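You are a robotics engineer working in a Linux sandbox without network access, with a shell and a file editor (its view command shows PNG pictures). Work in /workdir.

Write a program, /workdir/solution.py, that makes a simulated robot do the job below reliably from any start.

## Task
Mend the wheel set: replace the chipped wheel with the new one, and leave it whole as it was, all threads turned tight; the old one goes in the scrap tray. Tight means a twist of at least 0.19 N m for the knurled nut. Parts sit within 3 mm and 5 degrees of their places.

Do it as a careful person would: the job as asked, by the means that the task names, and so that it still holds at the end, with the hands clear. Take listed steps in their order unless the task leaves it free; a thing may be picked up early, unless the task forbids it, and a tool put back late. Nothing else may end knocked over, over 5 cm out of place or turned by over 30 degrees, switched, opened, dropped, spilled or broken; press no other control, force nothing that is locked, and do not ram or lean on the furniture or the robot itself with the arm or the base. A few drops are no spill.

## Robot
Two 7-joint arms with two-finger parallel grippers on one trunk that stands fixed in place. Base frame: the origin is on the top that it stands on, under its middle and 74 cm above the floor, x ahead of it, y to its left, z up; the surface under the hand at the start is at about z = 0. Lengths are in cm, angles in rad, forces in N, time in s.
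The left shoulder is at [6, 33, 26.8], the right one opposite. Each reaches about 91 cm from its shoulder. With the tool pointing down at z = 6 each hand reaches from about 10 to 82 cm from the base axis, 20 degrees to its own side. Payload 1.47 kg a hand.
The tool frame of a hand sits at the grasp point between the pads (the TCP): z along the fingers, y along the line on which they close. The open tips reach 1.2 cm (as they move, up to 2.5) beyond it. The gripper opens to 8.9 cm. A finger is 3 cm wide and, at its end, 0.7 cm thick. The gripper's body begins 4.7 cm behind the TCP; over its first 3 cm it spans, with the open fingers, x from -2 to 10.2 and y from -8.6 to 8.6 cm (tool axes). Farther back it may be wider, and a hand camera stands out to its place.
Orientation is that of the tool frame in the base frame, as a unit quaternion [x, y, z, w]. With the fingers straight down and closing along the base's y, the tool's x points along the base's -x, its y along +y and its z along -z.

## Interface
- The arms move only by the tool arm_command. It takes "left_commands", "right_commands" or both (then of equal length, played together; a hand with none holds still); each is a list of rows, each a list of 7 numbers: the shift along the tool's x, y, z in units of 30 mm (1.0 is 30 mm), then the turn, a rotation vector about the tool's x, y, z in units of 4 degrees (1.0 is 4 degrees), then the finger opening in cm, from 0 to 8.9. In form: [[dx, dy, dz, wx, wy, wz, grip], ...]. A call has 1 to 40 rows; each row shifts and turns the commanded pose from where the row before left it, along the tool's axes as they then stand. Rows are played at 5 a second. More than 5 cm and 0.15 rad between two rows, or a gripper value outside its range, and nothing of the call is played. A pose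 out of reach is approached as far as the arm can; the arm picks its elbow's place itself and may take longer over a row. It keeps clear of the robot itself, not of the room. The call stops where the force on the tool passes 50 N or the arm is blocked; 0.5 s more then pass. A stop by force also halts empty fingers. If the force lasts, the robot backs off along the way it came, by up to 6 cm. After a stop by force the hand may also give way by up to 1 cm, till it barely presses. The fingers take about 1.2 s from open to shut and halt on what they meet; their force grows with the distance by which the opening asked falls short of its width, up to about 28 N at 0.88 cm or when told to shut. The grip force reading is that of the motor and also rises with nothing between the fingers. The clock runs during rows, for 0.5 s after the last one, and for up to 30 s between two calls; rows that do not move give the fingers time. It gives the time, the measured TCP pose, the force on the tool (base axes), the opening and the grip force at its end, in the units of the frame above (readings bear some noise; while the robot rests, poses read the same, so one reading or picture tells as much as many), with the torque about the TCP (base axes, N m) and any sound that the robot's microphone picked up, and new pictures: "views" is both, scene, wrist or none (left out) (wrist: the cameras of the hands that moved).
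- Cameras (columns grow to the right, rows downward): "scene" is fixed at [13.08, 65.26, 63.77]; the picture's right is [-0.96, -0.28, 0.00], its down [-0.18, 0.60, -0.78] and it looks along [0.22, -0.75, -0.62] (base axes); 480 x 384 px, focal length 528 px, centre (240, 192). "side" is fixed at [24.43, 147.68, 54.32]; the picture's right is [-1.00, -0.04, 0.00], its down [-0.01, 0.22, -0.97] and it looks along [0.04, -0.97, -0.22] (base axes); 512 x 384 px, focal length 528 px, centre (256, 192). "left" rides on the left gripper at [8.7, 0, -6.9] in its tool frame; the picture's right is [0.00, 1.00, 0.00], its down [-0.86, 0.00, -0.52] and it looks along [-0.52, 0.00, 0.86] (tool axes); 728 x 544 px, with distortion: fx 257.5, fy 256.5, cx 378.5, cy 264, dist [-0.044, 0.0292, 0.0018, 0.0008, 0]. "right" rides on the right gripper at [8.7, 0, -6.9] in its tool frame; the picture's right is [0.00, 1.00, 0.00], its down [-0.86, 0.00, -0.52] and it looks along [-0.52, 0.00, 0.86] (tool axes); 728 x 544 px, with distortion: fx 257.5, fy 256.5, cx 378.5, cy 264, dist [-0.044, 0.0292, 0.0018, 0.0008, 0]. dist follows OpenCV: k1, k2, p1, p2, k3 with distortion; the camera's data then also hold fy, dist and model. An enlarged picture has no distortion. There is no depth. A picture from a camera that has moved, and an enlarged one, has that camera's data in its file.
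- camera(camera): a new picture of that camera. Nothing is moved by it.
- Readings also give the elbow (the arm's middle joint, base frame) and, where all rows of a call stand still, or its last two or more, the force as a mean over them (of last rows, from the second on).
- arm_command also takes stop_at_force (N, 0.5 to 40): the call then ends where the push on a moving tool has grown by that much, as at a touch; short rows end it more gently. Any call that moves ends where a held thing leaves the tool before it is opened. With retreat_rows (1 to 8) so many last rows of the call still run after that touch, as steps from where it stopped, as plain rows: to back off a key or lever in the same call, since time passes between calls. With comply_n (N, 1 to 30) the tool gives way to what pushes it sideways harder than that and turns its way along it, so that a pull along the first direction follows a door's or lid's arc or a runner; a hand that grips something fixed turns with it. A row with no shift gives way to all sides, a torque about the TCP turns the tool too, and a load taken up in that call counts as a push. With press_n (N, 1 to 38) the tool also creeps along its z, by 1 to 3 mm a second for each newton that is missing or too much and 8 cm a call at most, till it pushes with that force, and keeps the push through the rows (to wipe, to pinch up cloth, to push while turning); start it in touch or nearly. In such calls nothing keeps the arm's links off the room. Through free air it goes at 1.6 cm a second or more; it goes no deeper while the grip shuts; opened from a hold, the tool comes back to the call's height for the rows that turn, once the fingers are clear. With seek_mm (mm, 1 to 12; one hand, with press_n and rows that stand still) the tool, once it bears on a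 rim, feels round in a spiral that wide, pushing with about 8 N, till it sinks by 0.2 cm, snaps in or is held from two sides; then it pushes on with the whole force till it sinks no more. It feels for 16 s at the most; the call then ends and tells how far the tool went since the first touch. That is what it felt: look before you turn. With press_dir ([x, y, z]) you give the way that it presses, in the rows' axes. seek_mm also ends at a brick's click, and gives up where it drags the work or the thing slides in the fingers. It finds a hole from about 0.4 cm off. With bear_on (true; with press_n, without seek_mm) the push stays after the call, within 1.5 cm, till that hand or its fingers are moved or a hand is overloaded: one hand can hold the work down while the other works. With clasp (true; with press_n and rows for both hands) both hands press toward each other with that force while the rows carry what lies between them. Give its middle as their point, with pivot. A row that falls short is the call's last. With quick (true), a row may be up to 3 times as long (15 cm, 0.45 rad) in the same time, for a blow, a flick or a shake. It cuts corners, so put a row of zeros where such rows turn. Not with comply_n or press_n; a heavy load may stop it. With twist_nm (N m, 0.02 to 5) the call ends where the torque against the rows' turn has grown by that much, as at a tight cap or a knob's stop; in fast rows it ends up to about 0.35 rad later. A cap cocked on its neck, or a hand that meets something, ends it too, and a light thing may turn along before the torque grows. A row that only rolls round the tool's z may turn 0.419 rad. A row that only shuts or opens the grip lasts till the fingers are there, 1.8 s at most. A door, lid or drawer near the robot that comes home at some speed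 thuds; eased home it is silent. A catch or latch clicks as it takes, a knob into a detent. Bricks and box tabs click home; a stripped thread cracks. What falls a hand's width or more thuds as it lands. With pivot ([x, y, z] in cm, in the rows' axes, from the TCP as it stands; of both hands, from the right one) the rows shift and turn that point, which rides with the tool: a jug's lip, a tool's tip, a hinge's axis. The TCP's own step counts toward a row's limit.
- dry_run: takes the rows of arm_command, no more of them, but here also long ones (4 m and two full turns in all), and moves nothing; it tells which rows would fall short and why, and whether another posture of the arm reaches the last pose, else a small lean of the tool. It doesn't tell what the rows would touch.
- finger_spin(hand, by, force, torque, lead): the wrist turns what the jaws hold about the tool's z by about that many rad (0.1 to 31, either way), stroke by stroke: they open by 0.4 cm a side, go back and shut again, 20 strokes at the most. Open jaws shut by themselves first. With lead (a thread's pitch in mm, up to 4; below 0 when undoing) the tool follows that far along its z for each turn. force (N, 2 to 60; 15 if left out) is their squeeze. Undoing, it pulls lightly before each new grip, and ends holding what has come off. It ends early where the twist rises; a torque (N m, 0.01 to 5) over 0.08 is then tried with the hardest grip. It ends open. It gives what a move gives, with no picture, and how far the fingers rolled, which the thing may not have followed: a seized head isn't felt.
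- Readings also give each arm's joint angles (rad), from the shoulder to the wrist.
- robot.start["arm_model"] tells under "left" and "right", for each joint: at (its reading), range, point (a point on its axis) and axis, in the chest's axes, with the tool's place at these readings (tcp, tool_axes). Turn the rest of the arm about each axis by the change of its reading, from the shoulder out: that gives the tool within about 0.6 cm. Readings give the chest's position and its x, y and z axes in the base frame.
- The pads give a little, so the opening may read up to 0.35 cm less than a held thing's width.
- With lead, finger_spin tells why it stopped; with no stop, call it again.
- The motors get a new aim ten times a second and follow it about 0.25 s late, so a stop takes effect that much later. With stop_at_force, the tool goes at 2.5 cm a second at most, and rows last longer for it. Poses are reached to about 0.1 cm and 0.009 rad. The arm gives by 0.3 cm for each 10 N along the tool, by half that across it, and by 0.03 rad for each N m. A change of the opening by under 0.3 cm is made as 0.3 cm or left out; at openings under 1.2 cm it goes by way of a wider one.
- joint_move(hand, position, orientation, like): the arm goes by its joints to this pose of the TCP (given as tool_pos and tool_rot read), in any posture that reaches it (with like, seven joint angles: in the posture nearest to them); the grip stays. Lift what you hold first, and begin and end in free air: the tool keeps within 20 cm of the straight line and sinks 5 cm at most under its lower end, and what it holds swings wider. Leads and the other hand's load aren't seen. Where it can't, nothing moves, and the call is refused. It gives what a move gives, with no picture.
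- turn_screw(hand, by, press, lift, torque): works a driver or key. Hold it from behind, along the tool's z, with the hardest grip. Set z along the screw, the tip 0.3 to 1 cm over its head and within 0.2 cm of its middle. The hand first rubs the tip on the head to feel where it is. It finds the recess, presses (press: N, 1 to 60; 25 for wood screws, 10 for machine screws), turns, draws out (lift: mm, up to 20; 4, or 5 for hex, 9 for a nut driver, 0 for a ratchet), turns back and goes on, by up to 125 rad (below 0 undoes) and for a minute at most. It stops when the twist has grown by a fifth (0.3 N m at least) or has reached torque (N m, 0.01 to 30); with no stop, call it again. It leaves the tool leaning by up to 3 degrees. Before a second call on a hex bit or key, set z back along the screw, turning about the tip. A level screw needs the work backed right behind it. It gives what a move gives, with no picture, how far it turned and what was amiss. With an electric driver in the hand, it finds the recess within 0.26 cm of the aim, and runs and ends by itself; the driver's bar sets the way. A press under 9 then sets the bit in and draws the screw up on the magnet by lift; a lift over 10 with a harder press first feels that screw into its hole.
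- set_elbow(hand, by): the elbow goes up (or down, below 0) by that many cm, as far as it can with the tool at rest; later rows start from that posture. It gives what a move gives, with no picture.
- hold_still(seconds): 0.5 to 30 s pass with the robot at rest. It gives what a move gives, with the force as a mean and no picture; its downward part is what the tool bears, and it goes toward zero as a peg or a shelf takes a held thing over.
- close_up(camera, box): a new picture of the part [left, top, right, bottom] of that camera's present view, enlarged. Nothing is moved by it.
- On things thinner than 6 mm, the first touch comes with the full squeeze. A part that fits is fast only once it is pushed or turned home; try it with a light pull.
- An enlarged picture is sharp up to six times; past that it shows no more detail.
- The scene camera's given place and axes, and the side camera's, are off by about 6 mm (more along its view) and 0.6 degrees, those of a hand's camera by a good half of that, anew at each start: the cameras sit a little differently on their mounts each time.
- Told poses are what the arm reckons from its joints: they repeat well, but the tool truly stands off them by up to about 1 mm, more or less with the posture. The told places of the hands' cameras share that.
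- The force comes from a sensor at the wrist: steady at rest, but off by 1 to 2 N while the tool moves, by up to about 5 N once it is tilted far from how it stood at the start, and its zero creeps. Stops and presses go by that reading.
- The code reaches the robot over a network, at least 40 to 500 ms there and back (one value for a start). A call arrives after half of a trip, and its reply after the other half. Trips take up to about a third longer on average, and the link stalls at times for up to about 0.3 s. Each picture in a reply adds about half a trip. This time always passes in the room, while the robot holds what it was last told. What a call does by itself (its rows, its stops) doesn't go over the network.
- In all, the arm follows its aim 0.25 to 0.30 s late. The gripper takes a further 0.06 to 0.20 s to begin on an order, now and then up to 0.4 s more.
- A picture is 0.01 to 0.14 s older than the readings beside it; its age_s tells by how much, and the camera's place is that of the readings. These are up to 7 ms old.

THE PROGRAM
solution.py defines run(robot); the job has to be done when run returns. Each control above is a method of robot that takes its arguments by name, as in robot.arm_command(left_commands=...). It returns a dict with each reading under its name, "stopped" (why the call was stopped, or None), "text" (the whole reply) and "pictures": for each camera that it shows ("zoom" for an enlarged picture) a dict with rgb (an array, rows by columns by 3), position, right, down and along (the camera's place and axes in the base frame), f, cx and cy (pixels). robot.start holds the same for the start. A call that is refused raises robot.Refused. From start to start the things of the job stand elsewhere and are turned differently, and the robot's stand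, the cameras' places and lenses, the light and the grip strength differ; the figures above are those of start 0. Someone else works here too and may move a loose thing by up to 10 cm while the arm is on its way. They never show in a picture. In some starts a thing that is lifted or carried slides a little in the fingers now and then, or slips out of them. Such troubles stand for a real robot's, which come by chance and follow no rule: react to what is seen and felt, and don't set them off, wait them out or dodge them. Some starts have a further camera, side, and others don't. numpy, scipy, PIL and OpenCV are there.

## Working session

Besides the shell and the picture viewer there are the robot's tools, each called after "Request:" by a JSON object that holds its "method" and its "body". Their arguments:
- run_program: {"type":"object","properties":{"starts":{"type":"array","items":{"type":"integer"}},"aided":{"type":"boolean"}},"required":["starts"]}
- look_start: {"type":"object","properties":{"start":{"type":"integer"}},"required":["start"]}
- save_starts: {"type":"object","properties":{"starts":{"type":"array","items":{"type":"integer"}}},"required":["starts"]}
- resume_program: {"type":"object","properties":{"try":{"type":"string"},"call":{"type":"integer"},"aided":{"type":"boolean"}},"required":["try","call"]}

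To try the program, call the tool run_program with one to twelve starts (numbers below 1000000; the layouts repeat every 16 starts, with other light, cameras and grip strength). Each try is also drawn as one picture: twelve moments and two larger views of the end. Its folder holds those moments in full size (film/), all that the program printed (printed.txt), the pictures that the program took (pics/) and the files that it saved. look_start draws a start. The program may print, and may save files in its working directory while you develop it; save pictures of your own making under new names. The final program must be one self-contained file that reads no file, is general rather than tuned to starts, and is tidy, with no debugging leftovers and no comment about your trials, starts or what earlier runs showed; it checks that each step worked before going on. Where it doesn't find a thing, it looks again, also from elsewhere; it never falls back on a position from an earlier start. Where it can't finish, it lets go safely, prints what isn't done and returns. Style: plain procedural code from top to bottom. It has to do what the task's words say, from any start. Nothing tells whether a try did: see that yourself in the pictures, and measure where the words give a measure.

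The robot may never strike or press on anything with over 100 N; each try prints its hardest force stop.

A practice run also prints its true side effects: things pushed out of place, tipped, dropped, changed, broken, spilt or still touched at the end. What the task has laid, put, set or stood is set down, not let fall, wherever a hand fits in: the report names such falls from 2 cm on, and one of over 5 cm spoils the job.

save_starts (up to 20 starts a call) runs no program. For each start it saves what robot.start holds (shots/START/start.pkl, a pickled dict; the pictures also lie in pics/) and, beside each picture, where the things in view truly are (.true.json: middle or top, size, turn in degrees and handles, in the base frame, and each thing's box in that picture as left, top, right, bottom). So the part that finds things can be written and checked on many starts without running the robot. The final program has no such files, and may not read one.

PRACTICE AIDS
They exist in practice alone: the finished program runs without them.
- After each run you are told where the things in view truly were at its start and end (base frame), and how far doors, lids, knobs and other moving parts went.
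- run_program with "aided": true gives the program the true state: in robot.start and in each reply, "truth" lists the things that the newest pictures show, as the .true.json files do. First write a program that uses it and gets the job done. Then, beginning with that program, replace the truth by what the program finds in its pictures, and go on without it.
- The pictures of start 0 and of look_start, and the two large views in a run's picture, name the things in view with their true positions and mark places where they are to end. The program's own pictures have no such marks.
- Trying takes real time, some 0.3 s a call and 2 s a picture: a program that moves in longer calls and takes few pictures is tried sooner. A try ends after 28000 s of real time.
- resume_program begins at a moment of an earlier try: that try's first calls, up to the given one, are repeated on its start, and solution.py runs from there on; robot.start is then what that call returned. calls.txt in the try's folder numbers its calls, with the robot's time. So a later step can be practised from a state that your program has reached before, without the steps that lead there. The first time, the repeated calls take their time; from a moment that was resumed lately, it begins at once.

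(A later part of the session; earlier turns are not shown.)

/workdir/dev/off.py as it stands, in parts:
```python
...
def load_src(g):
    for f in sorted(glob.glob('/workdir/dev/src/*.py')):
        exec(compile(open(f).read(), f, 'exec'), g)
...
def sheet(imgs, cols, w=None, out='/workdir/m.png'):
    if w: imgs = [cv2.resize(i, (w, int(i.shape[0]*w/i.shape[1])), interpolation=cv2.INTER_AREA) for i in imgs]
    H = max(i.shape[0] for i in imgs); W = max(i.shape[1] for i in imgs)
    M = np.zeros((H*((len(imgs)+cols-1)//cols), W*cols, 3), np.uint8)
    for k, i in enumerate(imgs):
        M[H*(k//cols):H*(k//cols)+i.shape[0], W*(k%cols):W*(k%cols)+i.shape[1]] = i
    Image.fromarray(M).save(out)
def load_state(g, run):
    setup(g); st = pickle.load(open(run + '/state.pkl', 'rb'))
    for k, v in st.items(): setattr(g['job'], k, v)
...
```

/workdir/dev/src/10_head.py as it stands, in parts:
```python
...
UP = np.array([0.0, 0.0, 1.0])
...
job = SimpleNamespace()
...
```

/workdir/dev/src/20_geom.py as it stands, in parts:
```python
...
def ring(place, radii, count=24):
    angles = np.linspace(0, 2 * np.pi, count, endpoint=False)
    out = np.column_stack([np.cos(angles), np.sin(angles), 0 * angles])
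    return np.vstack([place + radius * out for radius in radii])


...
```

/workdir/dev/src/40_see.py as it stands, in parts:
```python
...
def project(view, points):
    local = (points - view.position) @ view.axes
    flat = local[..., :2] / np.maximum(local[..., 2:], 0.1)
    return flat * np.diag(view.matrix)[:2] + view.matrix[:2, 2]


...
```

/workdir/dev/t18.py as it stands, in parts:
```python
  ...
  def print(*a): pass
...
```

```bash
cd /workdir; cat dev/src/55_find.py dev/src/60_plan.py
```

```text
# ---------------------------------------------------------------- finding parts

def square(middle, half, step, first=(1, 0, 0), second=(0, 1, 0)):
    steps = np.arange(-half, half + 1e-6, step)
    return (middle + steps[:, None, None] * np.array(first) + steps[:, None] * np.array(second)).reshape(-1, 3)


def has_colours(view, name, place, axis=UP):
    """Whether the colours on its face suit this part better than any of its size, or the one it sits on."""
    def signature(colours):
        colours = np.array(colours, float)
        light = np.log(colours.mean(axis=1) + 6)
        return np.concatenate([tint(colours).ravel(), light - light.mean()])

    if name == "cap":
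        return share_of([view], ring(place + to_middle(name), [0.5]), lambda rgb: has_hue(rgb, 20, 16, 0.4)) > 0.5
    if not PARTS[name].colours or tilt_of(axis) > 15:
        return True
    top = place + height_of(name) * UP
    seen = signature([np.median(sample(view.rgb, project(view, ring(top, [radius]))), axis=0)
                      for radius, _ in PARTS[name].colours])
    count = len(PARTS[name].colours)
    rivals = {other: signature([rgb for _, rgb in part.colours[-count:]]) for other, part in PARTS.items()
              if len(part.colours) >= count
              and (radius_of(other) == radius_of(name) or abs(part.seat + height_of(other) - PARTS[name].seat) < 0.1)}
    return name == min(rivals, key=lambda other: np.linalg.norm(rivals[other] - seen))


def lies(name, tilts, spacing):
    """Directions in which a part's axis may point, at these tilts and about so many degrees apart."""
    return [axis for tilt in np.radians([tilt for tilt in tilts if tilt <= 90 or name in ONE_WAY_UP])
            for axis in ring(np.cos(tilt) * UP, [np.sin(tilt)], max(int(360 * np.sin(tilt) / spacing), 1))]


def best_few(found, count):
    """Of (score, place) pairs, the places with the highest scores that are not next to a better one."""
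    found = sorted(found, key=lambda hit: -hit[0])
    print("   ranked", [(round(float(s), 2), p.round(1).tolist()) for k, (s, p) in enumerate(found) if all(np.linalg.norm(p - o) > 2 for _, o in found[:k])][:count])  # DEV
    return [place for k, (_, place) in enumerate(found)
            if all(np.linalg.norm(place - other) > 2 for _, other in found[:k])][:count]


def room_for(name):
    """The cells of the map where a lost part may have got to."""
    region = (job.clutter < 8) & (map_distance(job.spindle) < 48)
    for other, place in job.lying.items():
        region &= map_distance(place) > radius_of(other) + radius_of(name) - 0.8
    return region


def spot_part(name, views, least, count):
    """Places in wide pictures that look like a part lying flat, the likeliest first."""
    found, region = [], room_for(name)
    for view, i, j in product(views, range(0, region.shape[0], 20), range(0, region.shape[1], 20)):
        tile = np.s_[i:i + 20, j:j + 20]
        if not region[tile].any():
            continue
        place, score = best_place(view, name, map_points(0, tile)[region[tile]], 1.0)
        if score > 0.25:
            place, score = best_place(view, name, square(place, 0.2, 0.05), 1.0)
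        if (score > least and has_colours(view, name, place)
                and in_sight(view, ring(place, [radius_of(name)])).mean() > 0.7
                and share_of([view], ring(place, [radius_of(name) + 1.5]), is_bench) > 0.3):
            found.append((score, place))
    return best_few(found, count)


def spot_changes(name, pairs, count):
    """Places of a part's size that have changed between earlier and present views, the clearest first."""
    points = map_points(1.0)
    known = [(place, radius_of(other), height_of(other) + rest_height(other, job.axis[other]))
             for other, place in job.lying.items()] + [(job.spindle + 2.8 * UP, 2.8, 10)]
    known += [(job.spindle + 12 * UP, 1.8, 4)]
    change, counts = np.zeros(MAP_X.shape, np.float32), np.zeros(MAP_X.shape, np.float32)
    for before, now in pairs:
        seen = in_sight(before, points, 0.4) & in_sight(now, points, 0.4)
        for place, radius, height in known:
            seen &= ~behind_cylinder(now.position - place, map_points(0) - place, radius + 0.4, -0.5, height + 0.3)
        old, new = [np.log(sample(cv2.GaussianBlur(view.rgb, (0, 0), 0.7), project(view, points)) + 12)
                    for view in (before, now)]
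        shade = ndimage.median_filter((new - old).mean(axis=-1)[::4, ::4], 11)
        new -= cv2.resize(shade, MAP_X.shape[::-1])[..., None]
        near = np.ones((5, 5))
        beyond = np.maximum(new - cv2.dilate(old, near), cv2.erode(old, near) - new).max(axis=-1)
        change += seen * np.clip(beyond - 0.05, 0, 0.3)
        counts += seen
    change /= np.maximum(counts, 1)
    size = radius_of(name) / CELL
    scores = (cv2.GaussianBlur(change, (0, 0), 0.7 * size) - cv2.GaussianBlur(change, (0, 0), 2 * size)) * room_for(name)
    peaks = (scores > 0.01) & (scores == ndimage.maximum_filter(scores, 9))
    return best_few(list(zip(scores[peaks], map_points(0)[peaks])), count)


def floors_at(place):
    """The heights of what a part may lie on at a place."""
    if tray_distance(job.tray, *place[:2]) < 0:
        return [TRAY_FLOOR]
    return [0, PLATE_TOP] if np.linalg.norm((place - job.spindle)[:2]) < 7 else [0]


def first_guesses(view, name, guess, axes):
    """For each way to lie, the best place near a guess, the likeliest first."""
    guesses = []
    for axis, floor in product(axes, floors_at(guess)):
        half = to_middle(name)
        near = on_plane(view, project(view, guess + half), floor + rest_height(name, axis) + half[2]) - half
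        guesses.append((*best_place(view, name, square(near, 2.2, 0.11), 4, axis), axis))
    return [(place, axis) for place, _, axis in sorted(guesses, key=lambda entry: -entry[1])]


def see_lie(view, name, guess):
    """The fit that explains an enlarged picture best: flat either way up, or else tilted in any way."""
    flat = max([fit_outline(view, name, place, [1, 1, 0.1 * (axis[2] < 0), 0, 0], axis)
                for place, axis in first_guesses(view, name, guess, lies(name, (0, 180), 25))],
               key=lambda fit: fit.evidence)
    if flat.support > 0.8:
        return flat
    fits, starts = [flat], [(guess, job.axis.get(name, UP))]
    for tilt, spacing, count in ((25, 22, 4), (58, 22, 4), (90, 9, 12), (122, 22, 4), (155, 22, 4)):
        starts += first_guesses(view, name, guess, lies(name, [tilt], spacing))[:count]
    for place, axis in starts:
        fit = fit_outline(view, name, place, [1, 1, 0.3, 0.3, 0.3], axis)
        fit = fit_outline(view, name, fit.place, [1, 1, 0.3, 0.3, 0.3], fit.axis)
        fit.evidence -= 1.5
        if 14 < tilt_of(fit.axis) < 166 or flat.support < 0.6:
            fits.append(fit)
    return max(fits, key=lambda fit: fit.evidence)


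def inspect(name, guess):
    """See from close by how a part lies near a guess, and note it.  False if it is not there."""
    view = close_view(guess + to_middle(name), radius_of(name) + 2.2)
    fit = see_lie(view, name, guess)
    print("   inspect", name, fit.place, "axis", fit.axis, "ev %.1f" % fit.evidence, "support %.2f" % fit.support, has_colours(view, name, fit.place, fit.axis))  # DEV
    if fit.support < 0.5 or fit.evidence < 1.5 * radius_of(name) or not has_colours(view, name, fit.place, fit.axis):
        return False
    job.lying[name] = fit.place
    job.axis[name] = -fit.axis if fit.axis[2] < 0 and name not in ONE_WAY_UP else fit.axis
    return True


def look_closer(name, guess):
    """Bring the camera over a place and inspect it."""
    points, heights = hand_points(job.opening), keep_out(1.0)
    poses = [np.array([*guess[:2], z, heading, lean]) for z, lean in product((7.5, 12, 19), (0, 45))
             for heading in headings(guess, lean)[:9]]
    return any(is_clear(pose, points, heights) and travel(pose) for pose in poses) and inspect(name, guess)


def likely_places(name):
    """Places where a lost part may be: first as seen from here, then from high up."""
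    yield from spot_part(name, [full_view()], 0.55, 1)
    views = [make_view(*picture) for picture in overview(travel)]
    alike = spot_part(name, views, 0.4, 4)
    pairs = [(before, now) for before, now in product(job.first_views, views)
             if np.linalg.norm(before.position - now.position) < 1]
    changed = spot_changes(name, pairs, 5)
    yield from [place for place in alike if any(np.linalg.norm(place - other) < 1.5 for other in changed)]
    yield from changed + alike


def search(name):
    """Look for a part that is not where it was."""
    job.lying.pop(name, None)
    job.opening, tried = WIDE_OPEN, []
    for place in likely_places(name):
        if all(np.linalg.norm(place - other) > 1.5 for other in tried):
            tried.append(place)
            if look_closer(name, place):
                return
    raise Trouble(f"the {name} was not found")


def height_on_spindle(name):
    """How high a part sits on the spindle under the hand, or None if it is not there."""
    seat, rest = PARTS[name].seat, PARTS[name].seat + STANDS_PROUD.get(name, 0)
    for low, high, least in ((seat - 0.3, rest + 0.5, 0.45), (rest + 0.5, SPINDLE_TOP + 0.1, 0.7)):
        view = close_view(job.spindle + (high + height_of(name)) * UP, radius_of(name) + 1.5)
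        place, _ = best_place(view, name, job.spindle + np.arange(low, high, 0.05)[:, None] * UP, 4)
        fit = fit_outline(view, name, place, [0.1, 0.1, 0.1, 0, 0])
        print("   onspindle", name, fit.place, "off", fit.place - job.spindle - seat * UP, "support %.2f" % fit.support, has_colours(view, name, fit.place))  # DEV
        if fit.support > least and has_colours(view, name, fit.place):
            return fit.place[2]
    return None


def gauge():
    """Measure how the held part sits in the fingers.  False if it has slid too far to be fitted."""
    if job.askew:
        return False
    name, axes = job.held, tool_now()[1]
    view = close_view(held_place() + to_middle(name), radius_of(name) + 1.2)
    guess = view.tool + view.tool_axes @ job.offset
    place, _ = best_place(view, name, square(guess, 1.4, 0.06, axes[:, 0], axes[:, 2]), 4)
    fit = fit_outline(view, name, place, [0.3, 0.3, 0.3, 0.05, 0])
    print("   gauge", name, "shift", (fit.place - guess) @ axes, "world", fit.place - guess, "pitch %.1f support %.2f" % (tilt_of(fit.axis), fit.support))  # DEV
    if fit.support < 0.45:
        return False
    job.offset = (fit.place - view.tool) @ view.tool_axes
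    if tilt_of(fit.axis) > 4:
        job.level = upright_lean(fit.axis @ view.tool_axes)
    usual = -grip_pose(name, np.zeros(3), 0, job.level)[:3] @ axes_of([0, 0, 0, 0, job.level])
    return abs(job.level - PARTS[name].lean) < 12 and np.linalg.norm(job.offset - usual) < 0.7


# ---------------------------------------------------------------- planning

def keep_out(margin, skip=None, floor=0.0):
    """The height that the hand must stay over, for each cell of the map; what is under floor is left out."""
    heights = job.clutter.copy()
    outside = tray_distance(job.tray, MAP_X, MAP_Y)
    discs = [(job.spindle, SPINDLE_RADIUS, SPINDLE_TOP), (job.spindle, 2.3, PARTS["new wheel"].seat)]
    discs += [(job.spindle, radius_of(name), PARTS[name].seat + height_of(name) + 0.2) for name in job.mounted]
    discs += [(place, radius_of(name), place[2] + height_of(name) + rest_height(name, job.axis[name]))
              for name, place in job.lying.items() if name != skip]
    for middle, radius, top in discs:
        heights = np.maximum(heights, top * (map_distance(middle) < radius + 0.1))
    heights = np.maximum(heights, TRAY_RIM * (np.abs(outside + 0.3) < 0.6))
    heights = (heights * (heights > floor)).astype(np.float32)
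    size = 2 * int(round(margin / CELL)) + 1
    heights = cv2.dilate(heights, cv2.getStructuringElement(cv2.MORPH_ELLIPSE, (size, size)))
    return np.where(heights > 0, heights + margin, 0)


def height_at(heights, points):
    i = np.clip(np.round((points[..., 0] - MAP_X[0, 0]) / CELL).astype(int), 0, heights.shape[0] - 1)
    j = np.clip(np.round((points[..., 1] - MAP_Y[0, 0]) / CELL).astype(int), 0, heights.shape[1] - 1)
    return heights[i, j]


def fill_box(low, high, step):
    sides = [np.linspace(a, b, int(np.ceil((b - a) / step)) + 1) for a, b in zip(low, high)]
    return np.stack(np.meshgrid(*sides), axis=-1).reshape(-1, 3)


def hand_points(opening):
    """Points that fill the fingers, the body, the camera and the wrist, in the tool frame."""
    rear = [((-3.8, -4.9, -15), (3.8, 4.9, -10)), ((-5.6, -1.7, -12), (-3, 1.7, -8)),
            ((7.6, -1.7, -10), (10.9, 1.7, -6.4)), ((3.5, -0.7, -12.6), (8, 0.7, -9.5)),
            ((-4.5, -4.5, -21), (4.5, 4.5, -15)), ((-5.5, -5.5, -29), (5.5, 5.5, -22))]
    return np.vstack([fill_box(low, high, 1.0) for low, high in hand_boxes(opening)]
                     + [fill_box(low, high, 1.5) for low, high in rear])


def overlap(pose, points, heights):
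    """How much the hand, and the wrist joint that stands out toward the elbow, reach under the heights."""
    axes = axes_of(pose)
    wrist = pose[:3] - WRIST_LENGTH * axes[:, 2]
    to_elbow = (job.shoulder["left"] + 25 * UP - wrist) * np.sign(job.reply["left_joint angles"][5] + 0.4)
    to_elbow -= (to_elbow @ axes[:, 2]) * axes[:, 2]
    joint = wrist + 7.6 * to_elbow / np.linalg.norm(to_elbow) + fill_box([-5, -5, -6], [5, 5, -6], 2)
    world = np.vstack([pose[:3] + points @ axes.T, joint])
    return np.maximum(height_at(heights, world) - world[:, 2], 0).sum()


def is_clear(pose, points, heights):
    return overlap(pose, points, heights) == 0


def straighten(pose):
    """Poses that take the lean out of the hand well aside of the arm's own line, where the wrist would fold over."""
    turn = pose[3] - bearing("left", pose)
    heading = pose[3] - turn + np.copysign(max(abs(turn), 45), turn)
    return [np.array([*pose[:3], heading, lean]) for lean in (pose[4], 10) if pose[4] > 15]


def route_to(target):
    """Up, across and down to a pose, as directly as is clear of everything; None if there is no way."""
    points = hand_points(max(job.reply["left_opening"], job.opening))
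    if job.held:
        level = axes_of([0, 0, 0, 0, job.level])
        points = np.vstack([points, job.offset + ring(np.zeros(3), [0.5, radius_of(job.held)]) @ level])
    heights = np.maximum(keep_out(1.0), 1.5)
    stops = [job.pose, target]
    turns = [pose[3] - bearing("left", pose) for pose in stops]
    if turns[0] * turns[1] < 0 or (abs(job.pose[4] - target[4]) > 15 and min(np.abs(turns)) < 40):
        stops[1:1] = straighten(job.pose) + straighten(target)[::-1]
    for z in np.arange(min(job.pose[2], target[2]), 40, 1.0):
        legs = [at_height(pose, max(z, pose[2])) for pose in stops]
        if all(is_clear(pose, points, heights)
               for a, b in zip(legs, legs[1:]) for pose in [a] + waypoints(a, b, 1.5)):
            return legs + [target]
    return None


def travel(target, onward=None):
    """Take the hand to a pose through free air, if it and the pose after it are in reach."""
    if not job.held and target[4] < job.pose[4]:
        unfold_wrist()
    route = route_to(target)
    return route is not None and in_reach(*route, *([] if onward is None else [onward])) and follow(route)


def headings(place, lean):
    """Headings worth trying at a place, the handiest first."""
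    if lean > 20:
        turns = (-35, -55, -75, -95, -45, -65, -20, 25, 45, -115, 65, 85, 35, 55, 75, -135)
    else:
        turns = (0, 30, -30, 60, -60, 90, -90, 120, -120, 150, -150, 170)
    return bearing("left", place) + np.array(turns)


def taking_pose(name, heading, lean):
    place, axis = job.lying[name], job.axis[name]
    if tilt_of(axis) < 8:
        return grip_pose(name, place, heading, lean)
    return askew_pose(name, place, axis, heading, lean)


def ways_to_take(name, lean):
    """Groups of (heading, lean) with which a lying part may be taken, the most useful group first.

    A tilted part is best taken along its axis.  It can be turned upright the further, the more
    its top points the way of the heading and the less the hand leans.  Taken in any other way
    it can at least be moved to a place with more room.
    """
    place, axis = job.lying[name], job.axis[name]
    tilt = tilt_of(axis)
    leans = (lean, 45, 25, 12, 0, LEAST_LEAN) if tilt < 8 else (LEAST_LEAN, 0, 12, 25, 45)
    any_way = [[(heading, angle) for heading in headings(place, angle)] for angle in dict.fromkeys(leans)]
    if name == "flange" and tilt > 172:
        return [[(heading, FLIP_LEANS[0]) for heading in headings(place, 0)]] + any_way
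    if tilt < 8 or tilt > 172:
        return any_way
    outward = bearing("left", place)
    toward, away = outward + (np.degrees(np.arctan2(axis[1], axis[0])) + [180, 0] - outward) % 360 - 180
    across = [(heading + 90 - outward + 180) % 360 - 180 + outward for heading in (toward, away)]
    return ([[(toward, angle)] for angle in ((LEAST_LEAN, 0) if tilt > 100 else (0, LEAST_LEAN))]
            + [[(away, angle), (toward, angle)] for angle in (0, 12, 25, 45)]
            + [list(product(across, (0, 25, LEAST_LEAN, 45)))] + any_way)


def grip_poses(name, lean):
    """Poses that can take a lying part: those with room to spare, then those that may brush something low."""
    points = hand_points(open_width(name))
    floor = job.lying[name][2] - rest_height(name, job.axis[name]) + 0.6
    maps, tight = [keep_out(margin, name, floor) for margin in (1.25, 0.75, 0.25)], []
    for ways in ways_to_take(name, lean):
        poses = [taking_pose(name, *way) for way in ways]
        for heights in maps:
            clear = [is_clear(pose, points, heights) for pose in poses]
            yield from [pose for pose, free in zip(poses, clear) if free]
            poses = [pose for pose, free in zip(poses, clear) if not free]
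        tight += poses
    tall = keep_out(0.25, name, TRAY_RIM + 0.1)
    yield from sorted([pose for pose in tight if is_clear(pose, points, tall)],
                      key=lambda pose: overlap(pose, points, maps[-1]))


def free_spots(name, lean, next_lean):
    """Places on the bare bench, near the spindle first, with a heading to set a part down there.

    Each leaves room to take the part again with the next lean.
    """
    points, heights = hand_points(open_width(name)), keep_out(1.25)
    room = CELL * ndimage.distance_transform_edt((keep_out(0) == 0) & (tray_distance(job.tray, MAP_X, MAP_Y) > 0))
    spots = square(job.spindle, 40, 1.0)
    spots = spots[(height_at(room, spots) > radius_of(name) + 1.8) & (spots[:, 0] > job.shoulder["left"][0])]
    if "new wheel" in job.lying:
        spots = spots[np.linalg.norm(spots - job.lying["new wheel"], axis=1) > radius_of(name) + 7.5]
    left, right, base = [np.linalg.norm((spots - foot)[:, :2], axis=1) for foot in (*job.shoulder.values(), 0)]
    crowding = np.maximum([23 - right, 28 - left, 16 - base, left - 68], 0).sum(axis=0)
    refused = []
    for spot in spots[np.argsort(np.linalg.norm(spots - job.spindle, axis=1) + 2 * crowding)]:
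        if any(np.linalg.norm(spot - other) < 3 for other in refused):
            continue
        now, later = [[heading for heading in headings(spot, angle)[:4]
                       if is_clear(grip_pose(name, spot, heading, angle), points, heights)]
                      for angle in (lean, next_lean)]
        if job.askew:
            now = [heading for heading in now
                   if is_clear(grip_pose(name, spot, heading + 180 * (lean < 0), LEAST_LEAN), points, heights)]
        if now and later and (lean == next_lean or in_reach(
                *(route_to(grip_pose(name, spot + 3 * UP, later[0], next_lean)) or []),
                grip_pose(name, spot, later[0], next_lean))):
            for heading in now[:2]:
                yield spot, heading
        if now and later:
            refused.append(spot)
```

```bash
cd /workdir; cat dev/src/70_hands.py
```

```text
# ---------------------------------------------------------------- taking and putting

def feel_down(z, limit):
    """Go straight down to a little past a height, the last part slowly, and stop at a touch."""
    near = at_height(job.pose, min(z + 0.6, job.pose[2]))
    return not play(waypoints(job.pose, near, 0.4) + waypoints(near, at_height(near, z - 0.7), 0.15),
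                    stop_at_force=limit)


def rise(by, step=1.5):
    move(at_height(job.pose, job.pose[2] + by), step=step)


def take_hold(name, place, axis=UP):
    """Shut the fingers on a part.  False, with the fingers open again, if it is not between them."""
    job.askew, job.flipping = tilt_of(axis) >= 8, False
    set_fingers(0.0)
    if not grips(name):
        set_fingers(open_width(name))
        return False
    tool, axes = tool_now()
    job.held, job.level, job.offset = name, job.pose[4], (place - tool) @ axes
    if job.askew:
        plan_turn((place + to_middle(name) - tool) @ axes, axis @ axes)
    return True


def plan_turn(middle, axis):
    """Arrange to set the held part down turned as far upright as the hand can lean.

    Its middle and axis are given in the tool frame.
    """
    job.flipping = job.level < LEAST_LEAN
    if abs(axis[1]) < 0.3:
        job.level = np.clip(upright_lean(axis), LEAST_LEAN, FLIP_LEANS[1] if job.flipping else MOST_LEAN)
    turned = axes_of([0, 0, 0, 0, job.level])
    foot = turned @ middle - to_middle(job.held) - rest_height(job.held, turned @ axis) * UP
    foot[2] = min(foot[2], (hand_points(job.reply["left_opening"]) @ turned[2]).min())
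    job.offset = foot @ turned


def let_go():
    name, job.held = job.held, None
    set_fingers(open_width(name))


def carrying_pose(place, heading):
    """The pose that brings the held part, upright, to a place."""
    pose = np.array([*place, heading, job.level], float)
    pose[:3] -= axes_of(pose) @ job.offset
    return pose


def held_place():
    tool, axes = tool_now()
    return tool + axes @ job.offset


def pick_up(name, lean):
    """Take a lying part, with the given lean if that can be done."""
    refused = []
    for _ in range(8):
        if name not in job.lying:
            search(name)
        guess, axis = job.lying[name], job.axis[name]
        job.opening = open_width(name)
        pose = next((pose for pose in grip_poses(name, lean)
                     if all(np.abs(pose - other).max() > 4 for other in refused)
                     and travel(at_height(pose, pose[2] + 4), pose)), None)
        if pose is None:
            allow_closer(guess)
            raise Trouble(f"the hand cannot get at the {name}")
        if not inspect(name, guess):
            search(name)
        elif np.linalg.norm(job.lying[name] - guess) < 0.7 and job.axis[name] @ axis > 0.97:
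            pose = taking_pose(name, *pose[3:])
            move(at_height(pose, pose[2] + 2.5))
            if not move(pose, step=0.4, stop_at_force=5):
                rise(0.2)
            if job.pose[2] > pose[2] + 0.6:
                refused.append(pose)
            elif take_hold(name, job.lying[name], job.axis[name]):
                del job.lying[name]
                return rise(2.5)
            rise(4)
    raise Trouble(f"the {name} could not be picked up")


def roll_upright():
    """Draw the held part back over the bench, so that it swivels between the pads toward upright."""
    pressed = at_height(job.pose, job.pose[2] - 0.2)
    back = -0.8 * radius_of(job.held) * axes_of([*job.pose[:4], 0])[:, 0]
    move(pressed, pressed + [*back[:2], -0.2, 0, 0], step=0.15)


def set_down(spot, heading):
    """Stand the held part on a spot.  False, still holding it, if that cannot be done."""
    name, pose = job.held, carrying_pose(spot, heading)
    if not travel(at_height(pose, pose[2] + 3.2), pose):
        return False
    sits_well = gauge()
    feel_down(carrying_pose(spot, heading)[2], 4)
    print("   set_down", name, held_place())  # DEV
    if held_place()[2] > spot[2] + (0.5 if sits_well else 1.1):
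        job.clutter[map_distance(spot) < radius_of(name) + 1] = 3
        rise(2)
        return False
    if job.flipping:
        roll_upright()
    job.lying[name], job.axis[name] = np.array([*held_place()[:2], spot[2]]), UP
    let_go()
    rise(4)
    inspect(name, job.lying[name])
    return True


def put_aside(next_lean):
    """Stand the held part on a free spot of the bench."""
    name = job.held
    for tries, (spot, heading) in enumerate(free_spots(name, job.level, next_lean)):
        if set_down(spot, heading):
            return
        if tries > 80:
            break
    raise Trouble(f"there is no room to set the {name} down")


def fetch(name, lean):
    """End up holding a part upright with this lean, turning it over or moving it first if need be."""
    for _ in range(8):
        pick_up(name, lean)
        if job.level == lean and not job.askew:
            return
        put_aside(lean)
    raise Trouble(f"the {name} could not be taken the right way up")


def locate_tray():
    """Look for the tray from where the hand is, then from high up."""
    tray = find_tray([full_view()])
    if tray is None:
        tray = find_tray([make_view(*picture) for picture in overview(travel)])
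    if tray is None:
        raise Trouble("the scrap tray was not found")
    job.tray = tray


def put_in_tray():
    """Stand the held part in the middle of the tray.  False if the hand cannot get there."""
    name = job.held
    for _ in range(4):
        spot = np.array([*job.tray[:2], TRAY_FLOOR])
        points, heights = hand_points(open_width(name)), keep_out(0.5)
        heading = next((heading for heading in headings(spot, job.level)
                        if is_clear(carrying_pose(spot, heading), points, heights)
                        and travel(carrying_pose(spot + 5 * UP, heading), carrying_pose(spot, heading))), None)
        if heading is None:
            return False
        locate_tray()
        if np.linalg.norm(job.tray[:2] - spot[:2]) < 2 and set_down(spot, heading):
            job.scrapped = True
            return True
    return False
```

```bash
cd /workdir; cat dev/src/75_spindle.py dev/src/80_begin.py dev/src/90_run.py
```

```text
# ---------------------------------------------------------------- on the spindle

def spindle_heading(name):
    """A heading with which the hand reaches a part's seat, and from which it is now above it."""
    lean, seat = PARTS[name].lean, job.spindle + PARTS[name].seat * UP
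    above = job.spindle + (SPINDLE_TOP + (1.2 if job.held else 2.0)) * UP
    heights = keep_out(0.25, floor=2) * (map_distance(job.spindle) > 3.5)
    for heading in headings(seat, lean):
        high, low = [carrying_pose(place, heading) if job.held else grip_pose(name, place, heading, lean)
                     for place in (above, seat)]
        if is_clear(low, hand_points(open_width(name)), heights) and travel(high, low):
            return heading
    raise Trouble(f"the hand cannot reach the {name}'s place on the spindle")


def look_on_spindle(name):
    """Go over the spindle with open fingers and see how high a part sits there, if at all."""
    job.opening = open_width(name)
    spindle_heading(name)
    height = height_on_spindle(name)
    if height is None:
        rise(1.5)
        height = height_on_spindle(name)
    return height


def grip_on_spindle(name):
    height = look_on_spindle(name)
    if height is None:
        raise Trouble(f"the {name} is not on the spindle")
    seat = PARTS[name].seat
    place = job.spindle + (height if height > seat + 0.5 else seat) * UP
    if not (move(grip_pose(name, place, *job.pose[3:]), step=0.5, stop_at_force=6) and take_hold(name, place)):
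        raise Trouble(f"the {name} could not be gripped on the spindle")


def lift_off():
    """Draw the held part up off the spindle."""
    name = job.held
    top = job.pose[2] + SPINDLE_TOP + 1.2 - held_place()[2]
    if not move(at_height(job.pose, top), step=0.5, stop_at_force=15):
        raise Trouble(f"the {name} binds on the spindle")
    job.mounted.remove(name)
    gauge()  # DEV


def work_down(rest):
    """Lower the held part along the spindle, yielding sideways where it binds.  True once it rests."""
    free = force()
    for limit in (6, 8, 8, 11, 11, 14, 14):
        feel_down(job.pose[2] + rest - held_place()[2], limit)
        print("   work_down", job.held, "over rest %.2f" % (held_place()[2] - rest), force() - free)  # DEV
        if held_place()[2] > rest + 0.35:
            gauge()
        if held_place()[2] < rest + 0.35:
            return held_place()[2] > rest - 0.6
        if held_place()[2] > SPINDLE_TOP - 0.2:
            break
        place = job.pose[:3] + axes_of(job.pose) @ job.offset
        move(carrying_pose(place + [*(0.015 * (force() - free)[:2]), 0.3], job.pose[3]))
    return False


def slide_on():
    """Bring the held part over the spindle and down onto what is there.  False if it will not go."""
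    name = job.held
    heading = spindle_heading(name)
    for nudge in [(0, 0), (0, 0), (0.15, 0), (-0.15, 0), (0, 0.15), (0, -0.15)]:
        if not gauge():
            break
        move(carrying_pose([*(job.spindle[:2] + nudge), SPINDLE_TOP + 0.9], heading))
        if work_down(PARTS[name].seat + STANDS_PROUD.get(name, 0)):
            return True
        move(carrying_pose(job.spindle + (SPINDLE_TOP + 1.2) * UP, heading), step=0.5)
    return False


def stroke_ends(z):
    """The headings between which the hand can turn on the spindle, the lower one first."""
    here = job.pose[3] - np.degrees(job.reply["left_joint angles"][6])
    ends = []
    for side in (-1, 1):
        for turn in range(160, -61, -10):
            end = np.array([*job.spindle[:2], z, here + side * turn, 0])
            if in_reach(at_height(job.pose, z), end):
                ends.append(end[3] - side * 5)
                break
    if len(ends) < 2 or ends[1] - ends[0] < 60:
        raise Trouble("there is no room to turn the nut")
    return ends


def spin(start, heading, climb=0.0):
    """Poses that only roll the hand from a pose to a heading, rising by climb."""
    end = np.array([start[0], start[1], start[2] + climb, heading, 0])
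    return list(np.linspace(start, end, int(abs(heading - start[3]) / 23.5) + 2)[1:])


def regrip(z, heading):
    """Let go of the nut, swing back and take it again at a height.  Gives the idle force and twist."""
    job.held = None
    start = np.array([*job.spindle[:2], job.pose[2], job.pose[3], 0])
    play([job.pose, start] + spin(start, heading, z - start[2]), open_width("nut") - 0.5)
    idle = force()[2], twist()
    if not take_hold("nut", job.spindle + (z - grip_pose("nut", np.zeros(3), 0, 0)[2]) * UP):
        raise Trouble("the nut could not be gripped again")
    return idle


def unscrew_nut():
    """Turn the held nut up its thread, stroke by stroke, until it follows a light pull."""
    z = job.pose[2]
    first, last = stroke_ends(z)
    climb = THREAD_PITCH * (last - first) / 360
    while z < grip_pose("nut", SPINDLE_TOP * UP, 0, 0)[2]:
        idle_force, _ = regrip(z, first)
        z += climb
        poses = spin(job.pose, last, climb)
        if not play(poses + [at_height(poses[-1], z + 0.35)] * 4):
            last = job.pose[3] - 10
        elif force()[2] > idle_force - 3:
            return
        else:
            play([poses[-1]])
    raise Trouble("the nut does not come off")


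def tighten(z, heading):
    """Turn the seated nut on in small steps.  Gives the greatest twist that was reached."""
    _, idle_twist = regrip(z, heading)
    most = 0.0
    for _ in range(25):
        move(job.pose - [0, 0, 0, 2, 0])
        most = max(most, twist() - idle_twist)
        if most >= WELL_TIGHT:
            break
    return most


def screw_down_nut():
    """Run the nut down its thread until it bears on the flange, then turn it tight."""
    grip_on_spindle("nut")
    z, home = job.pose[2], grip_pose("nut", PARTS["nut"].seat * UP, 0, 0)[2]
    first, last = stroke_ends(z)
    sink = THREAD_PITCH * (last - first) / 360
    for _ in range(int(2.5 * STANDS_PROUD["nut"] / sink)):
        regrip(z, last)
        z = max(z - sink, home)
        pressed = at_height(job.pose, job.pose[2] - 0.15)
        if play([pressed] + spin(pressed, first, z - job.pose[2]), twist_nm=0.1):
            continue
        gauge()
        if held_place()[2] < PARTS["nut"].seat + 0.25:
            most = tighten(home, (first + last) / 2 + 25)
            print("   twist", most)  # DEV
            if most < TIGHT + 0.04:
                continue
            return let_go()
        z = job.pose[2]
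        play(spin(job.pose, min(job.pose[3] + 180, last), THREAD_PITCH / 2))
    raise Trouble("the nut does not come tight")


def press_cap():
    """Push the cap down with the shut finger tips until it clicks."""
    top = PARTS["cap"].seat + 1.7 + tip_reach(0)
    set_fingers(0.0)
    move(np.array([*job.spindle[:2], top + 0.8, job.pose[3], 0]))
    idle_force = force()[2]
    feel_down(top, 3)
    while not job.clicked and force()[2] - idle_force < 36 and job.pose[2] > top - 3:
        move(at_height(job.pose, job.pose[2] - 0.2))
    move(at_height(job.pose, top + 2))
    if not job.clicked:
        raise Trouble("the cap does not click home")


# ---------------------------------------------------------------- the job

def begin(robot):
    job.robot, job.reply = robot, robot.start
    chest = np.array(robot.start["chest position"])
    job.shoulder = {hand: chest + robot.start["arm_model"][hand]["point"][0] for hand in ("left", "right")}
    point, axes = job.aim = tool_now()
    heading = np.degrees(np.arctan2(axes[1, 0], axes[0, 0]))
    job.pose = np.array([*point, (heading + 250) % 360 - 250, np.degrees(np.arccos(-axes[2, 2]))])
    job.opening, job.held, job.clicked, job.scrapped = WIDE_OPEN, None, False, False
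    job.mounted, job.lying, job.axis = [], {}, {}
    picture = robot.start["pictures"]["left"]
    job.mount_place = (picture["position"] - point) @ axes
    job.mount_axes = axes.T @ np.column_stack([picture["right"], picture["down"], picture["along"]])
    job.camera_shift, job.camera_turn, job.focal_scale = np.zeros(3), np.eye(3), 1.0


def release():
    """Empty the hand: let go of a part that is on the spindle or has slipped out, else set it down."""
    if not job.held:
        return
    place = held_place()
    if grips(job.held) and (np.linalg.norm((place - job.spindle)[:2]) > 1 or place[2] > SPINDLE_TOP - 0.5):
        put_aside(PARTS[job.held].lean)
    else:
        let_go()


def recover(name):
    """After a step has gone wrong, find out where its part is now."""
    last, gripped = held_place() if job.held else job.lying.get(name, job.spindle), job.held and grips(job.held)
    release()
    job.mounted = [other for other in job.mounted if other != name]
    if gripped and name in job.lying:
        return
    job.robot.hold_still(seconds=1.5)
    if np.linalg.norm((last - job.spindle)[:2]) < 4 and look_on_spindle(name) is not None:
        job.mounted.append(name)
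    else:
        move(at_height(job.pose, max(job.pose[2], 12)))
        search(name)


def is_in_the_way(name):
    place = job.lying[name]
    return np.linalg.norm((place - job.spindle)[:2]) < 8 or tray_distance(job.tray, *place[:2]) < 0


def take_off(name):
    """Take a part off the spindle and stand it on the bench, or in the tray if it is the old wheel."""
    if name in job.mounted:
        grip_on_spindle(name)
        if name == "cap":
            rise(1.5, step=0.15)
        if name == "nut":
            unscrew_nut()
        lift_off()
        if name != "chipped wheel" or not put_in_tray():
            put_aside(0 if name == "chipped wheel" else PARTS[name].lean)
    elif name != "chipped wheel" and is_in_the_way(name):
        pick_up(name, PARTS[name].lean)
        put_aside(PARTS[name].lean)


def scrap(name):
    """See to it that the old wheel has been set down in the tray and lies flat there."""
    for _ in range(4):
        locate_tray()
        if (tray_distance(job.tray, *job.lying[name][:2]) < 1 - radius_of(name) and tilt_of(job.axis[name]) < 8
                and (job.scrapped or next(grip_poses(name, 0), None) is None)):
            return
        fetch(name, 0)
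        if not put_in_tray():
            put_aside(0)
    raise Trouble(f"the {name} could not be put in the tray")


def sits_right(name):
    height = look_on_spindle(name)
    return height is not None and height < PARTS[name].seat + STANDS_PROUD.get(name, 0) + 0.6


def put_on(name):
    """Put a part from the bench on the spindle, and see that it sits there."""
    if name in job.mounted and not sits_right(name):
        take_off(name)
    if name not in job.mounted:
        fetch(name, PARTS[name].lean)
        job.clicked = False
        if not slide_on():
            raise Trouble(f"the {name} does not go on the spindle")
        let_go()
        job.mounted.append(name)
        if not sits_right(name):
            raise Trouble(f"the {name} does not go down to its seat")
    if name == "nut":
        screw_down_nut()
    if name == "cap":
        press_cap()


def persist(step, name):
    """Do a step, and take it up again from wherever its part is when something goes wrong."""
    for attempt in range(6):
        try:
            if attempt:
                recover(name)
            return step(name)
        except Trouble as trouble:
            print("   trouble", trouble)  # DEV
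            reason = str(trouble)
    raise Trouble(reason)


def stand_clear():
    """Set down whatever is still held and take the hand up, clear of the work."""
    release()
    move(at_height(job.pose, max(job.pose[2], 30)))


def run(robot):
    begin(robot)
    order = [name for name in PARTS if name != "new wheel"]
    steps = [(take_off, name) for name in order] + [(scrap, "chipped wheel")]
    steps += [(put_on, name) for name in reversed(PARTS) if name != "chipped wheel"]
    try:
        park_right_arm()
        survey()
        print('spindle', job.spindle, 'tray', job.tray, job.lying, job.camera_shift, job.focal_scale)  # DEV
        while steps:
            print("==", steps[0][0].__name__, steps[0][1])  # DEV
            persist(*steps[0])
            steps.pop(0)
    except (Trouble, robot.Refused) as trouble:
        print(f"Stopped: {trouble}.")
        print("Not done:", ", ".join(f"{step.__name__.replace('_', ' ')} the {name}" for step, name in steps))
    try:
        stand_clear()
    except (Trouble, robot.Refused) as trouble:
        print(f"The hand could not be taken clear: {trouble}.")
```

```bash
cd /workdir; cat dev/t25.py; cat dev/t26.py; ls; ls runs 2>/dev/null | tail -30; cat dev/lg.sh; cat dev/stat.py; cat dev/build.sh
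```

```text
import sys, time, re; sys.path.insert(0,'/workdir/dev')
from off import *
load_src(globals())
load_state(globals(),'/workdir/runs/026_start106')
job.reply={'left_opening':7.3,'left_joint angles':[0,0,0,0,0,1,0]}
n='new wheel'
job.lying[n]=np.array([2.1,-21.4,0]); job.axis[n]=UP; job.opening=7.3
job.pose=np.array([22,10,8,-90,45.])
map_clutter(job.first_views)
P=list(grip_poses(n,45)); R=[route_to(at_height(p,p[2]+4)) is not None for p in P]
print(len(P),sum(R),[(p[3:].round().tolist(),r) for p,r in zip(P,R)])
H=keep_out(0.25,n,0.6); pts=hand_points(7.3)
for lean in (45,25,0):
  for h in range(-270,-60,15):
    p=grip_pose(n,job.lying[n],h,lean); print(lean,h,'%.0f'%overlap(p,pts,H),'%.0f'%overlap(at_height(p,p[2]+4),pts,np.maximum(keep_out(1),1.5)),end=' | ')
  print()
im=cv2.applyColorMap(np.clip(job.clutter*8,0,255).astype(np.uint8),cv2.COLORMAP_JET)[::-1,::-1,::-1].copy()
cv2.circle(im,(im.shape[1]-int((-21.4+60)/CELL),im.shape[0]-int((2.1+20)/CELL)),11,(255,255,255),1)
sheet([im],1,880)
import sys, time, re; sys.path.insert(0,'/workdir/dev')
from off import *
load_src(globals())
import glob
col=np.array([6,-33])
for f in sorted(glob.glob('/workdir/runs/0[12]*/log.txt')):
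    best={}
    for l in open(f):
        m=re.match(r'# (\d+) (\S+) t\d+ \[(.*?)\] az(\S+)/(\d+) F \[(.*?)\] Tz \S+ o (\S+)',l)
        if not m: continue
        p=np.array(m.group(3).split(','),float)
        if np.linalg.norm(p[:2]-col)>20: continue
        pose=np.array([*p,float(m.group(4)),float(m.group(5))])
        W=p+hand_points(float(m.group(7)))@axes_of(pose).T
        d=np.linalg.norm(W[:,:2]-col,axis=1); k=d.argmin()
        F=np.linalg.norm(np.array(m.group(6).split(','),float))
        if d[k]<8.6: best[(round(d[k],1),round(W[k,2]))]=(m.group(1),m.group(2)[:14],pose.round().tolist(),'F%.0f'%F,'dir %.0f'%np.degrees(np.arctan2(*(W[k,:2]-col)[::-1])))
    for k in sorted(best)[:4]: print(f[14:-8],k,best[k])
dev
m.png
pics
runs
shots
solution.py
start0
020_start83
021_start0
021_start11
021_start3
021_start5
021_start7
021_start8
022_start0
022_start11
022_start13
022_start14
022_start3
022_start5
022_start7
022_start9
023_start5
024_start5
025_start14
026_start100
026_start102
026_start104
026_start106
026_start107
026_start108
026_start111
026_start113
026_start114
026_start115
026_start119
026_start126
# usage: lg.sh run from to
awk -v a=$2 -v b=$3 '/^# [0-9]+/{n=$2} n>=a && n<=b' /workdir/runs/$1/log.txt | grep -v 'close_up\|^!!' | sed 's/ q \[.*\] e \[[^]]*\]//' | cut -c1-${4:-190}
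import sys, re, glob
for f in sorted(glob.glob(f'/workdir/runs/{sys.argv[1]}_*/log.txt')):
    L = open(f).read().split('\n'); out = []; n = 0
    for l in L:
        if l.startswith('# '): n = l.split()[1]
        m = re.match(r'\s+gauge (.*) shift \[(.*?)\].*pitch (\S+) support (\S+)', l)
        if m:
            s = [float(v) for v in m.group(2).split()]
            if max(map(abs, s)) > 0.28 or abs(float(m.group(3))) > 4.5 or float(m.group(4)) < 0.65: out.append(f'{n} gauge {m.group(1)} {s} p{m.group(3)} s{m.group(4)}')
        m = re.match(r'\s+(inspect|onspindle) ([a-z ]+) \[.*support (\S+) (\w+)', l)
        if m and (float(m.group(3)) < 0.7 or m.group(4) != 'True'): out.append(f'{n} {m.group(1)} {m.group(2)} s{m.group(3)} {m.group(4)}')
        if 'twist' in l[:10]: out.append(l.strip()[:10])
        if 'snap' in l: out.append('snap')
        if l.startswith('   trouble'): out.append(f'{n} {l.strip()}')
    print(f.split('/')[-2], '; '.join(out))
cd /workdir; cat dev/src/*.py "$@" dev/wrap.py > solution.py; python3 -m pyflakes solution.py 2>/dev/null | grep -v redefinition; python3 -c "import ast;ast.parse(open('/workdir/solution.py').read())"
```

```bash
cd /workdir; rm -f m.png; python3 dev/t25.py; ls runs/026_start106 runs/026_start106/pics | head -40
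```

```text
0 0 []
45 -270 22397 21919 | 45 -255 25068 23490 | 45 -240 24056 22975 | 45 -225 20130 19656 | 45 -210 15367 15481 | 45 -195 10501 11358 | 45 -180 6660 7949 | 45 -165 4035 5241 | 45 -150 1622 2929 | 45 -135 272 902 | 45 -120 153 386 | 45 -105 841 1204 | 45 -90 3272 3762 | 45 -75 4581 5416 | 
25 -270 11459 11619 | 25 -255 12440 11594 | 25 -240 12045 11519 | 25 -225 11269 11802 | 25 -210 10900 11612 | 25 -195 9105 10260 | 25 -180 7308 8539 | 25 -165 5085 6631 | 25 -150 2915 4379 | 25 -135 792 1908 | 25 -120 243 713 | 25 -105 409 614 | 25 -90 672 835 | 25 -75 791 978 | 
0 -270 958 1050 | 0 -255 849 982 | 0 -240 788 1006 | 0 -225 915 1377 | 0 -210 1328 2625 | 0 -195 3057 5039 | 0 -180 5204 6294 | 0 -165 5767 7502 | 0 -150 6042 7221 | 0 -135 4449 6005 | 0 -120 3373 4801 | 0 -105 2238 3216 | 0 -90 2275 2616 | 0 -75 2022 2011 | 
runs/026_start106:
calls.txt
film
film.png
log.txt
pics
printed.txt
solution.py
state.pkl

runs/026_start106/pics:
000_left.json
000_left.png
000_right.json
000_right.png
000_scene.json
000_scene.png
000_side.json
000_side.png
006_left.json
006_left.png
011_left.json
011_left.png
015_left.json
015_left.png
018_left.json
018_left.png
019_zoom.json
019_zoom.png
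024_zoom.json
024_zoom.png
027_zoom.json
027_zoom.png
031_zoom.json
031_zoom.png
034_zoom.json
034_zoom.png
038_zoom.json
038_zoom.png
042_zoom.json
```

View /workdir/start0/pics/000_scene.png

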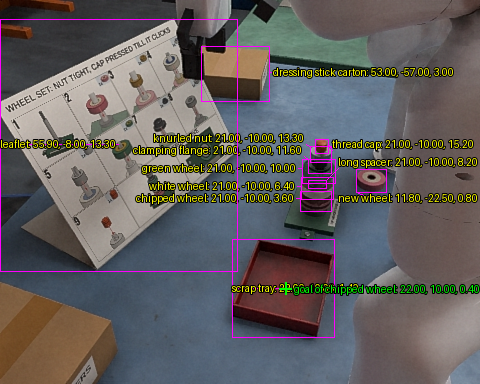

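View /workdir/start0/pics/000_side.png

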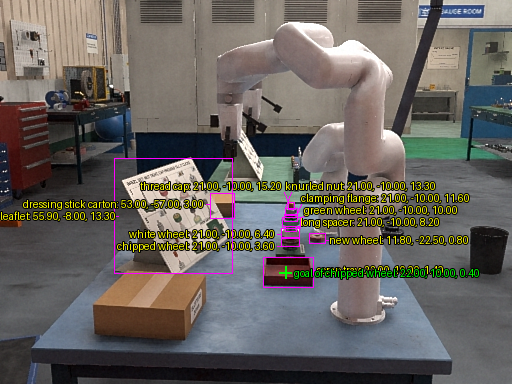

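```bash
cd /workdir; cat dev/off.py; cat > dev/t27.py <<'E'
import sys; sys.path.insert(0,'/workdir/dev')
from off import *
load_src(globals())
load_state(globals(),'/workdir/runs/026_start106')
ims=[]
col=np.array([*job.shoulder['right'][:2],0])
print(job.shoulder)
for v in job.first_views:
    im=np.clip(v.rgb*1.3,0,255).astype(np.uint8).copy()
    for z,r,c in ((1,6.5,(255,255,0)),(5,5,(0,255,0)),(12,5,(0,255,0)),(18,5,(0,255,0)),(18,7.9,(255,0,0)),(25,7.9,(255,0,0))):
        for p in project(v,ring(col+z*UP,[r],60)):
            cv2.circle(im,(int(np.clip(p[0],-9999,9999)),int(np.clip(p[1],-9999,9999))),1,c,-1)
    ims.append(im)
sheet(ims,2,728)
E
rm -f m.png; python3 dev/t27.py
```

```text
import glob, json, pickle, numpy as np, cv2, sys
from PIL import Image
np.set_printoptions(precision=3, suppress=True, linewidth=150)
def load_src(g):
    for f in sorted(glob.glob('/workdir/dev/src/*.py')):
        exec(compile(open(f).read(), f, 'exec'), g)
def pic(path):
    d = json.load(open(path.replace('.png', '.json')))
    p = {k: (np.array(v, float) if isinstance(v, list) else v) for k, v in d.items()}
    p['rgb'] = np.array(Image.open(path).convert('RGB'))
    return p
def setup(g, opening=8.9):
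    job = g['job']; d = pickle.load(open('/workdir/shots/0/start.pkl', 'rb'))
    R = g['Rotation'].from_quat(d['left_tool_rot']).as_matrix(); p = d['pictures']['left']
    job.mount_axes = R.T @ np.column_stack([p['right'], p['down'], p['along']])
    job.mount_place = R.T @ (p['position'] - d['left_tool_pos'])
    job.camera_shift = np.zeros(3); job.camera_turn = np.eye(3); job.focal_scale = 1.0
    job.reply = {'left_opening': opening}
    job.shoulder = {'left': np.array([6, 33, 26.8]), 'right': np.array([6, -33, 26.8])}
def draw(g, view, name, place, axis=np.array([0,0,1.]), img=None, col=(0,255,0)):
    img = np.clip(view.rgb, 0, 255).astype(np.uint8).copy() if img is None else img
    m = place + g['to_middle'](name)
    P, T = g['outline'](name, view.position - m, axis, 60)
    Q = m + P
    sh = g['edges_in_sight'](view, Q)
    for u, s in zip(g['project'](view, Q), sh):
        cv2.circle(img, tuple(np.round(u*16).astype(int)), 20, col if s else (255,0,255), -1, cv2.LINE_AA, 4)
    return img
def sheet(imgs, cols, w=None, out='/workdir/m.png'):
    if w: imgs = [cv2.resize(i, (w, int(i.shape[0]*w/i.shape[1])), interpolation=cv2.INTER_AREA) for i in imgs]
    H = max(i.shape[0] for i in imgs); W = max(i.shape[1] for i in imgs)
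    M = np.zeros((H*((len(imgs)+cols-1)//cols), W*cols, 3), np.uint8)
    for k, i in enumerate(imgs):
        M[H*(k//cols):H*(k//cols)+i.shape[0], W*(k%cols):W*(k%cols)+i.shape[1]] = i
    Image.fromarray(M).save(out)
def load_state(g, run):
    setup(g); st = pickle.load(open(run + '/state.pkl', 'rb'))
    for k, v in st.items(): setattr(g['job'], k, v)
def zooms(run):
    """(kind, name, file, printed line) for every close-up of a run"""
    import re
    fs = sorted(glob.glob(run + '/pics/*zoom.png'), key=lambda f: int(f.split('/')[-1].split('_')[0]))
    L = open(run + '/printed.txt' if not glob.glob(run + '/log.txt') else run + '/log.txt').read().split('\n'); out = []; k = 0; o = 8.9
    for i, l in enumerate(L):
        m = re.search(r' o ([0-9.]+) ', l)
        if m and l.startswith('#'): o = float(m.group(1))
        if l.startswith('#') and ' close_up' in l:
            j = i + 1 + L[i+1].startswith('   TRUE')
            m = re.match(r'\s+(inspect|gauge|onspindle) ([a-z ]+?) (\[|shift)', L[j])
            if m: out.append((m.group(1), m.group(2), fs[k], L[j], o, l + (L[i+1] if j > i + 1 else '')))
            k += 1
    return out
{'left': array([ 6.  , 33.01, 26.8 ]), 'right': array([  6.  , -32.99,  26.8 ])}
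```

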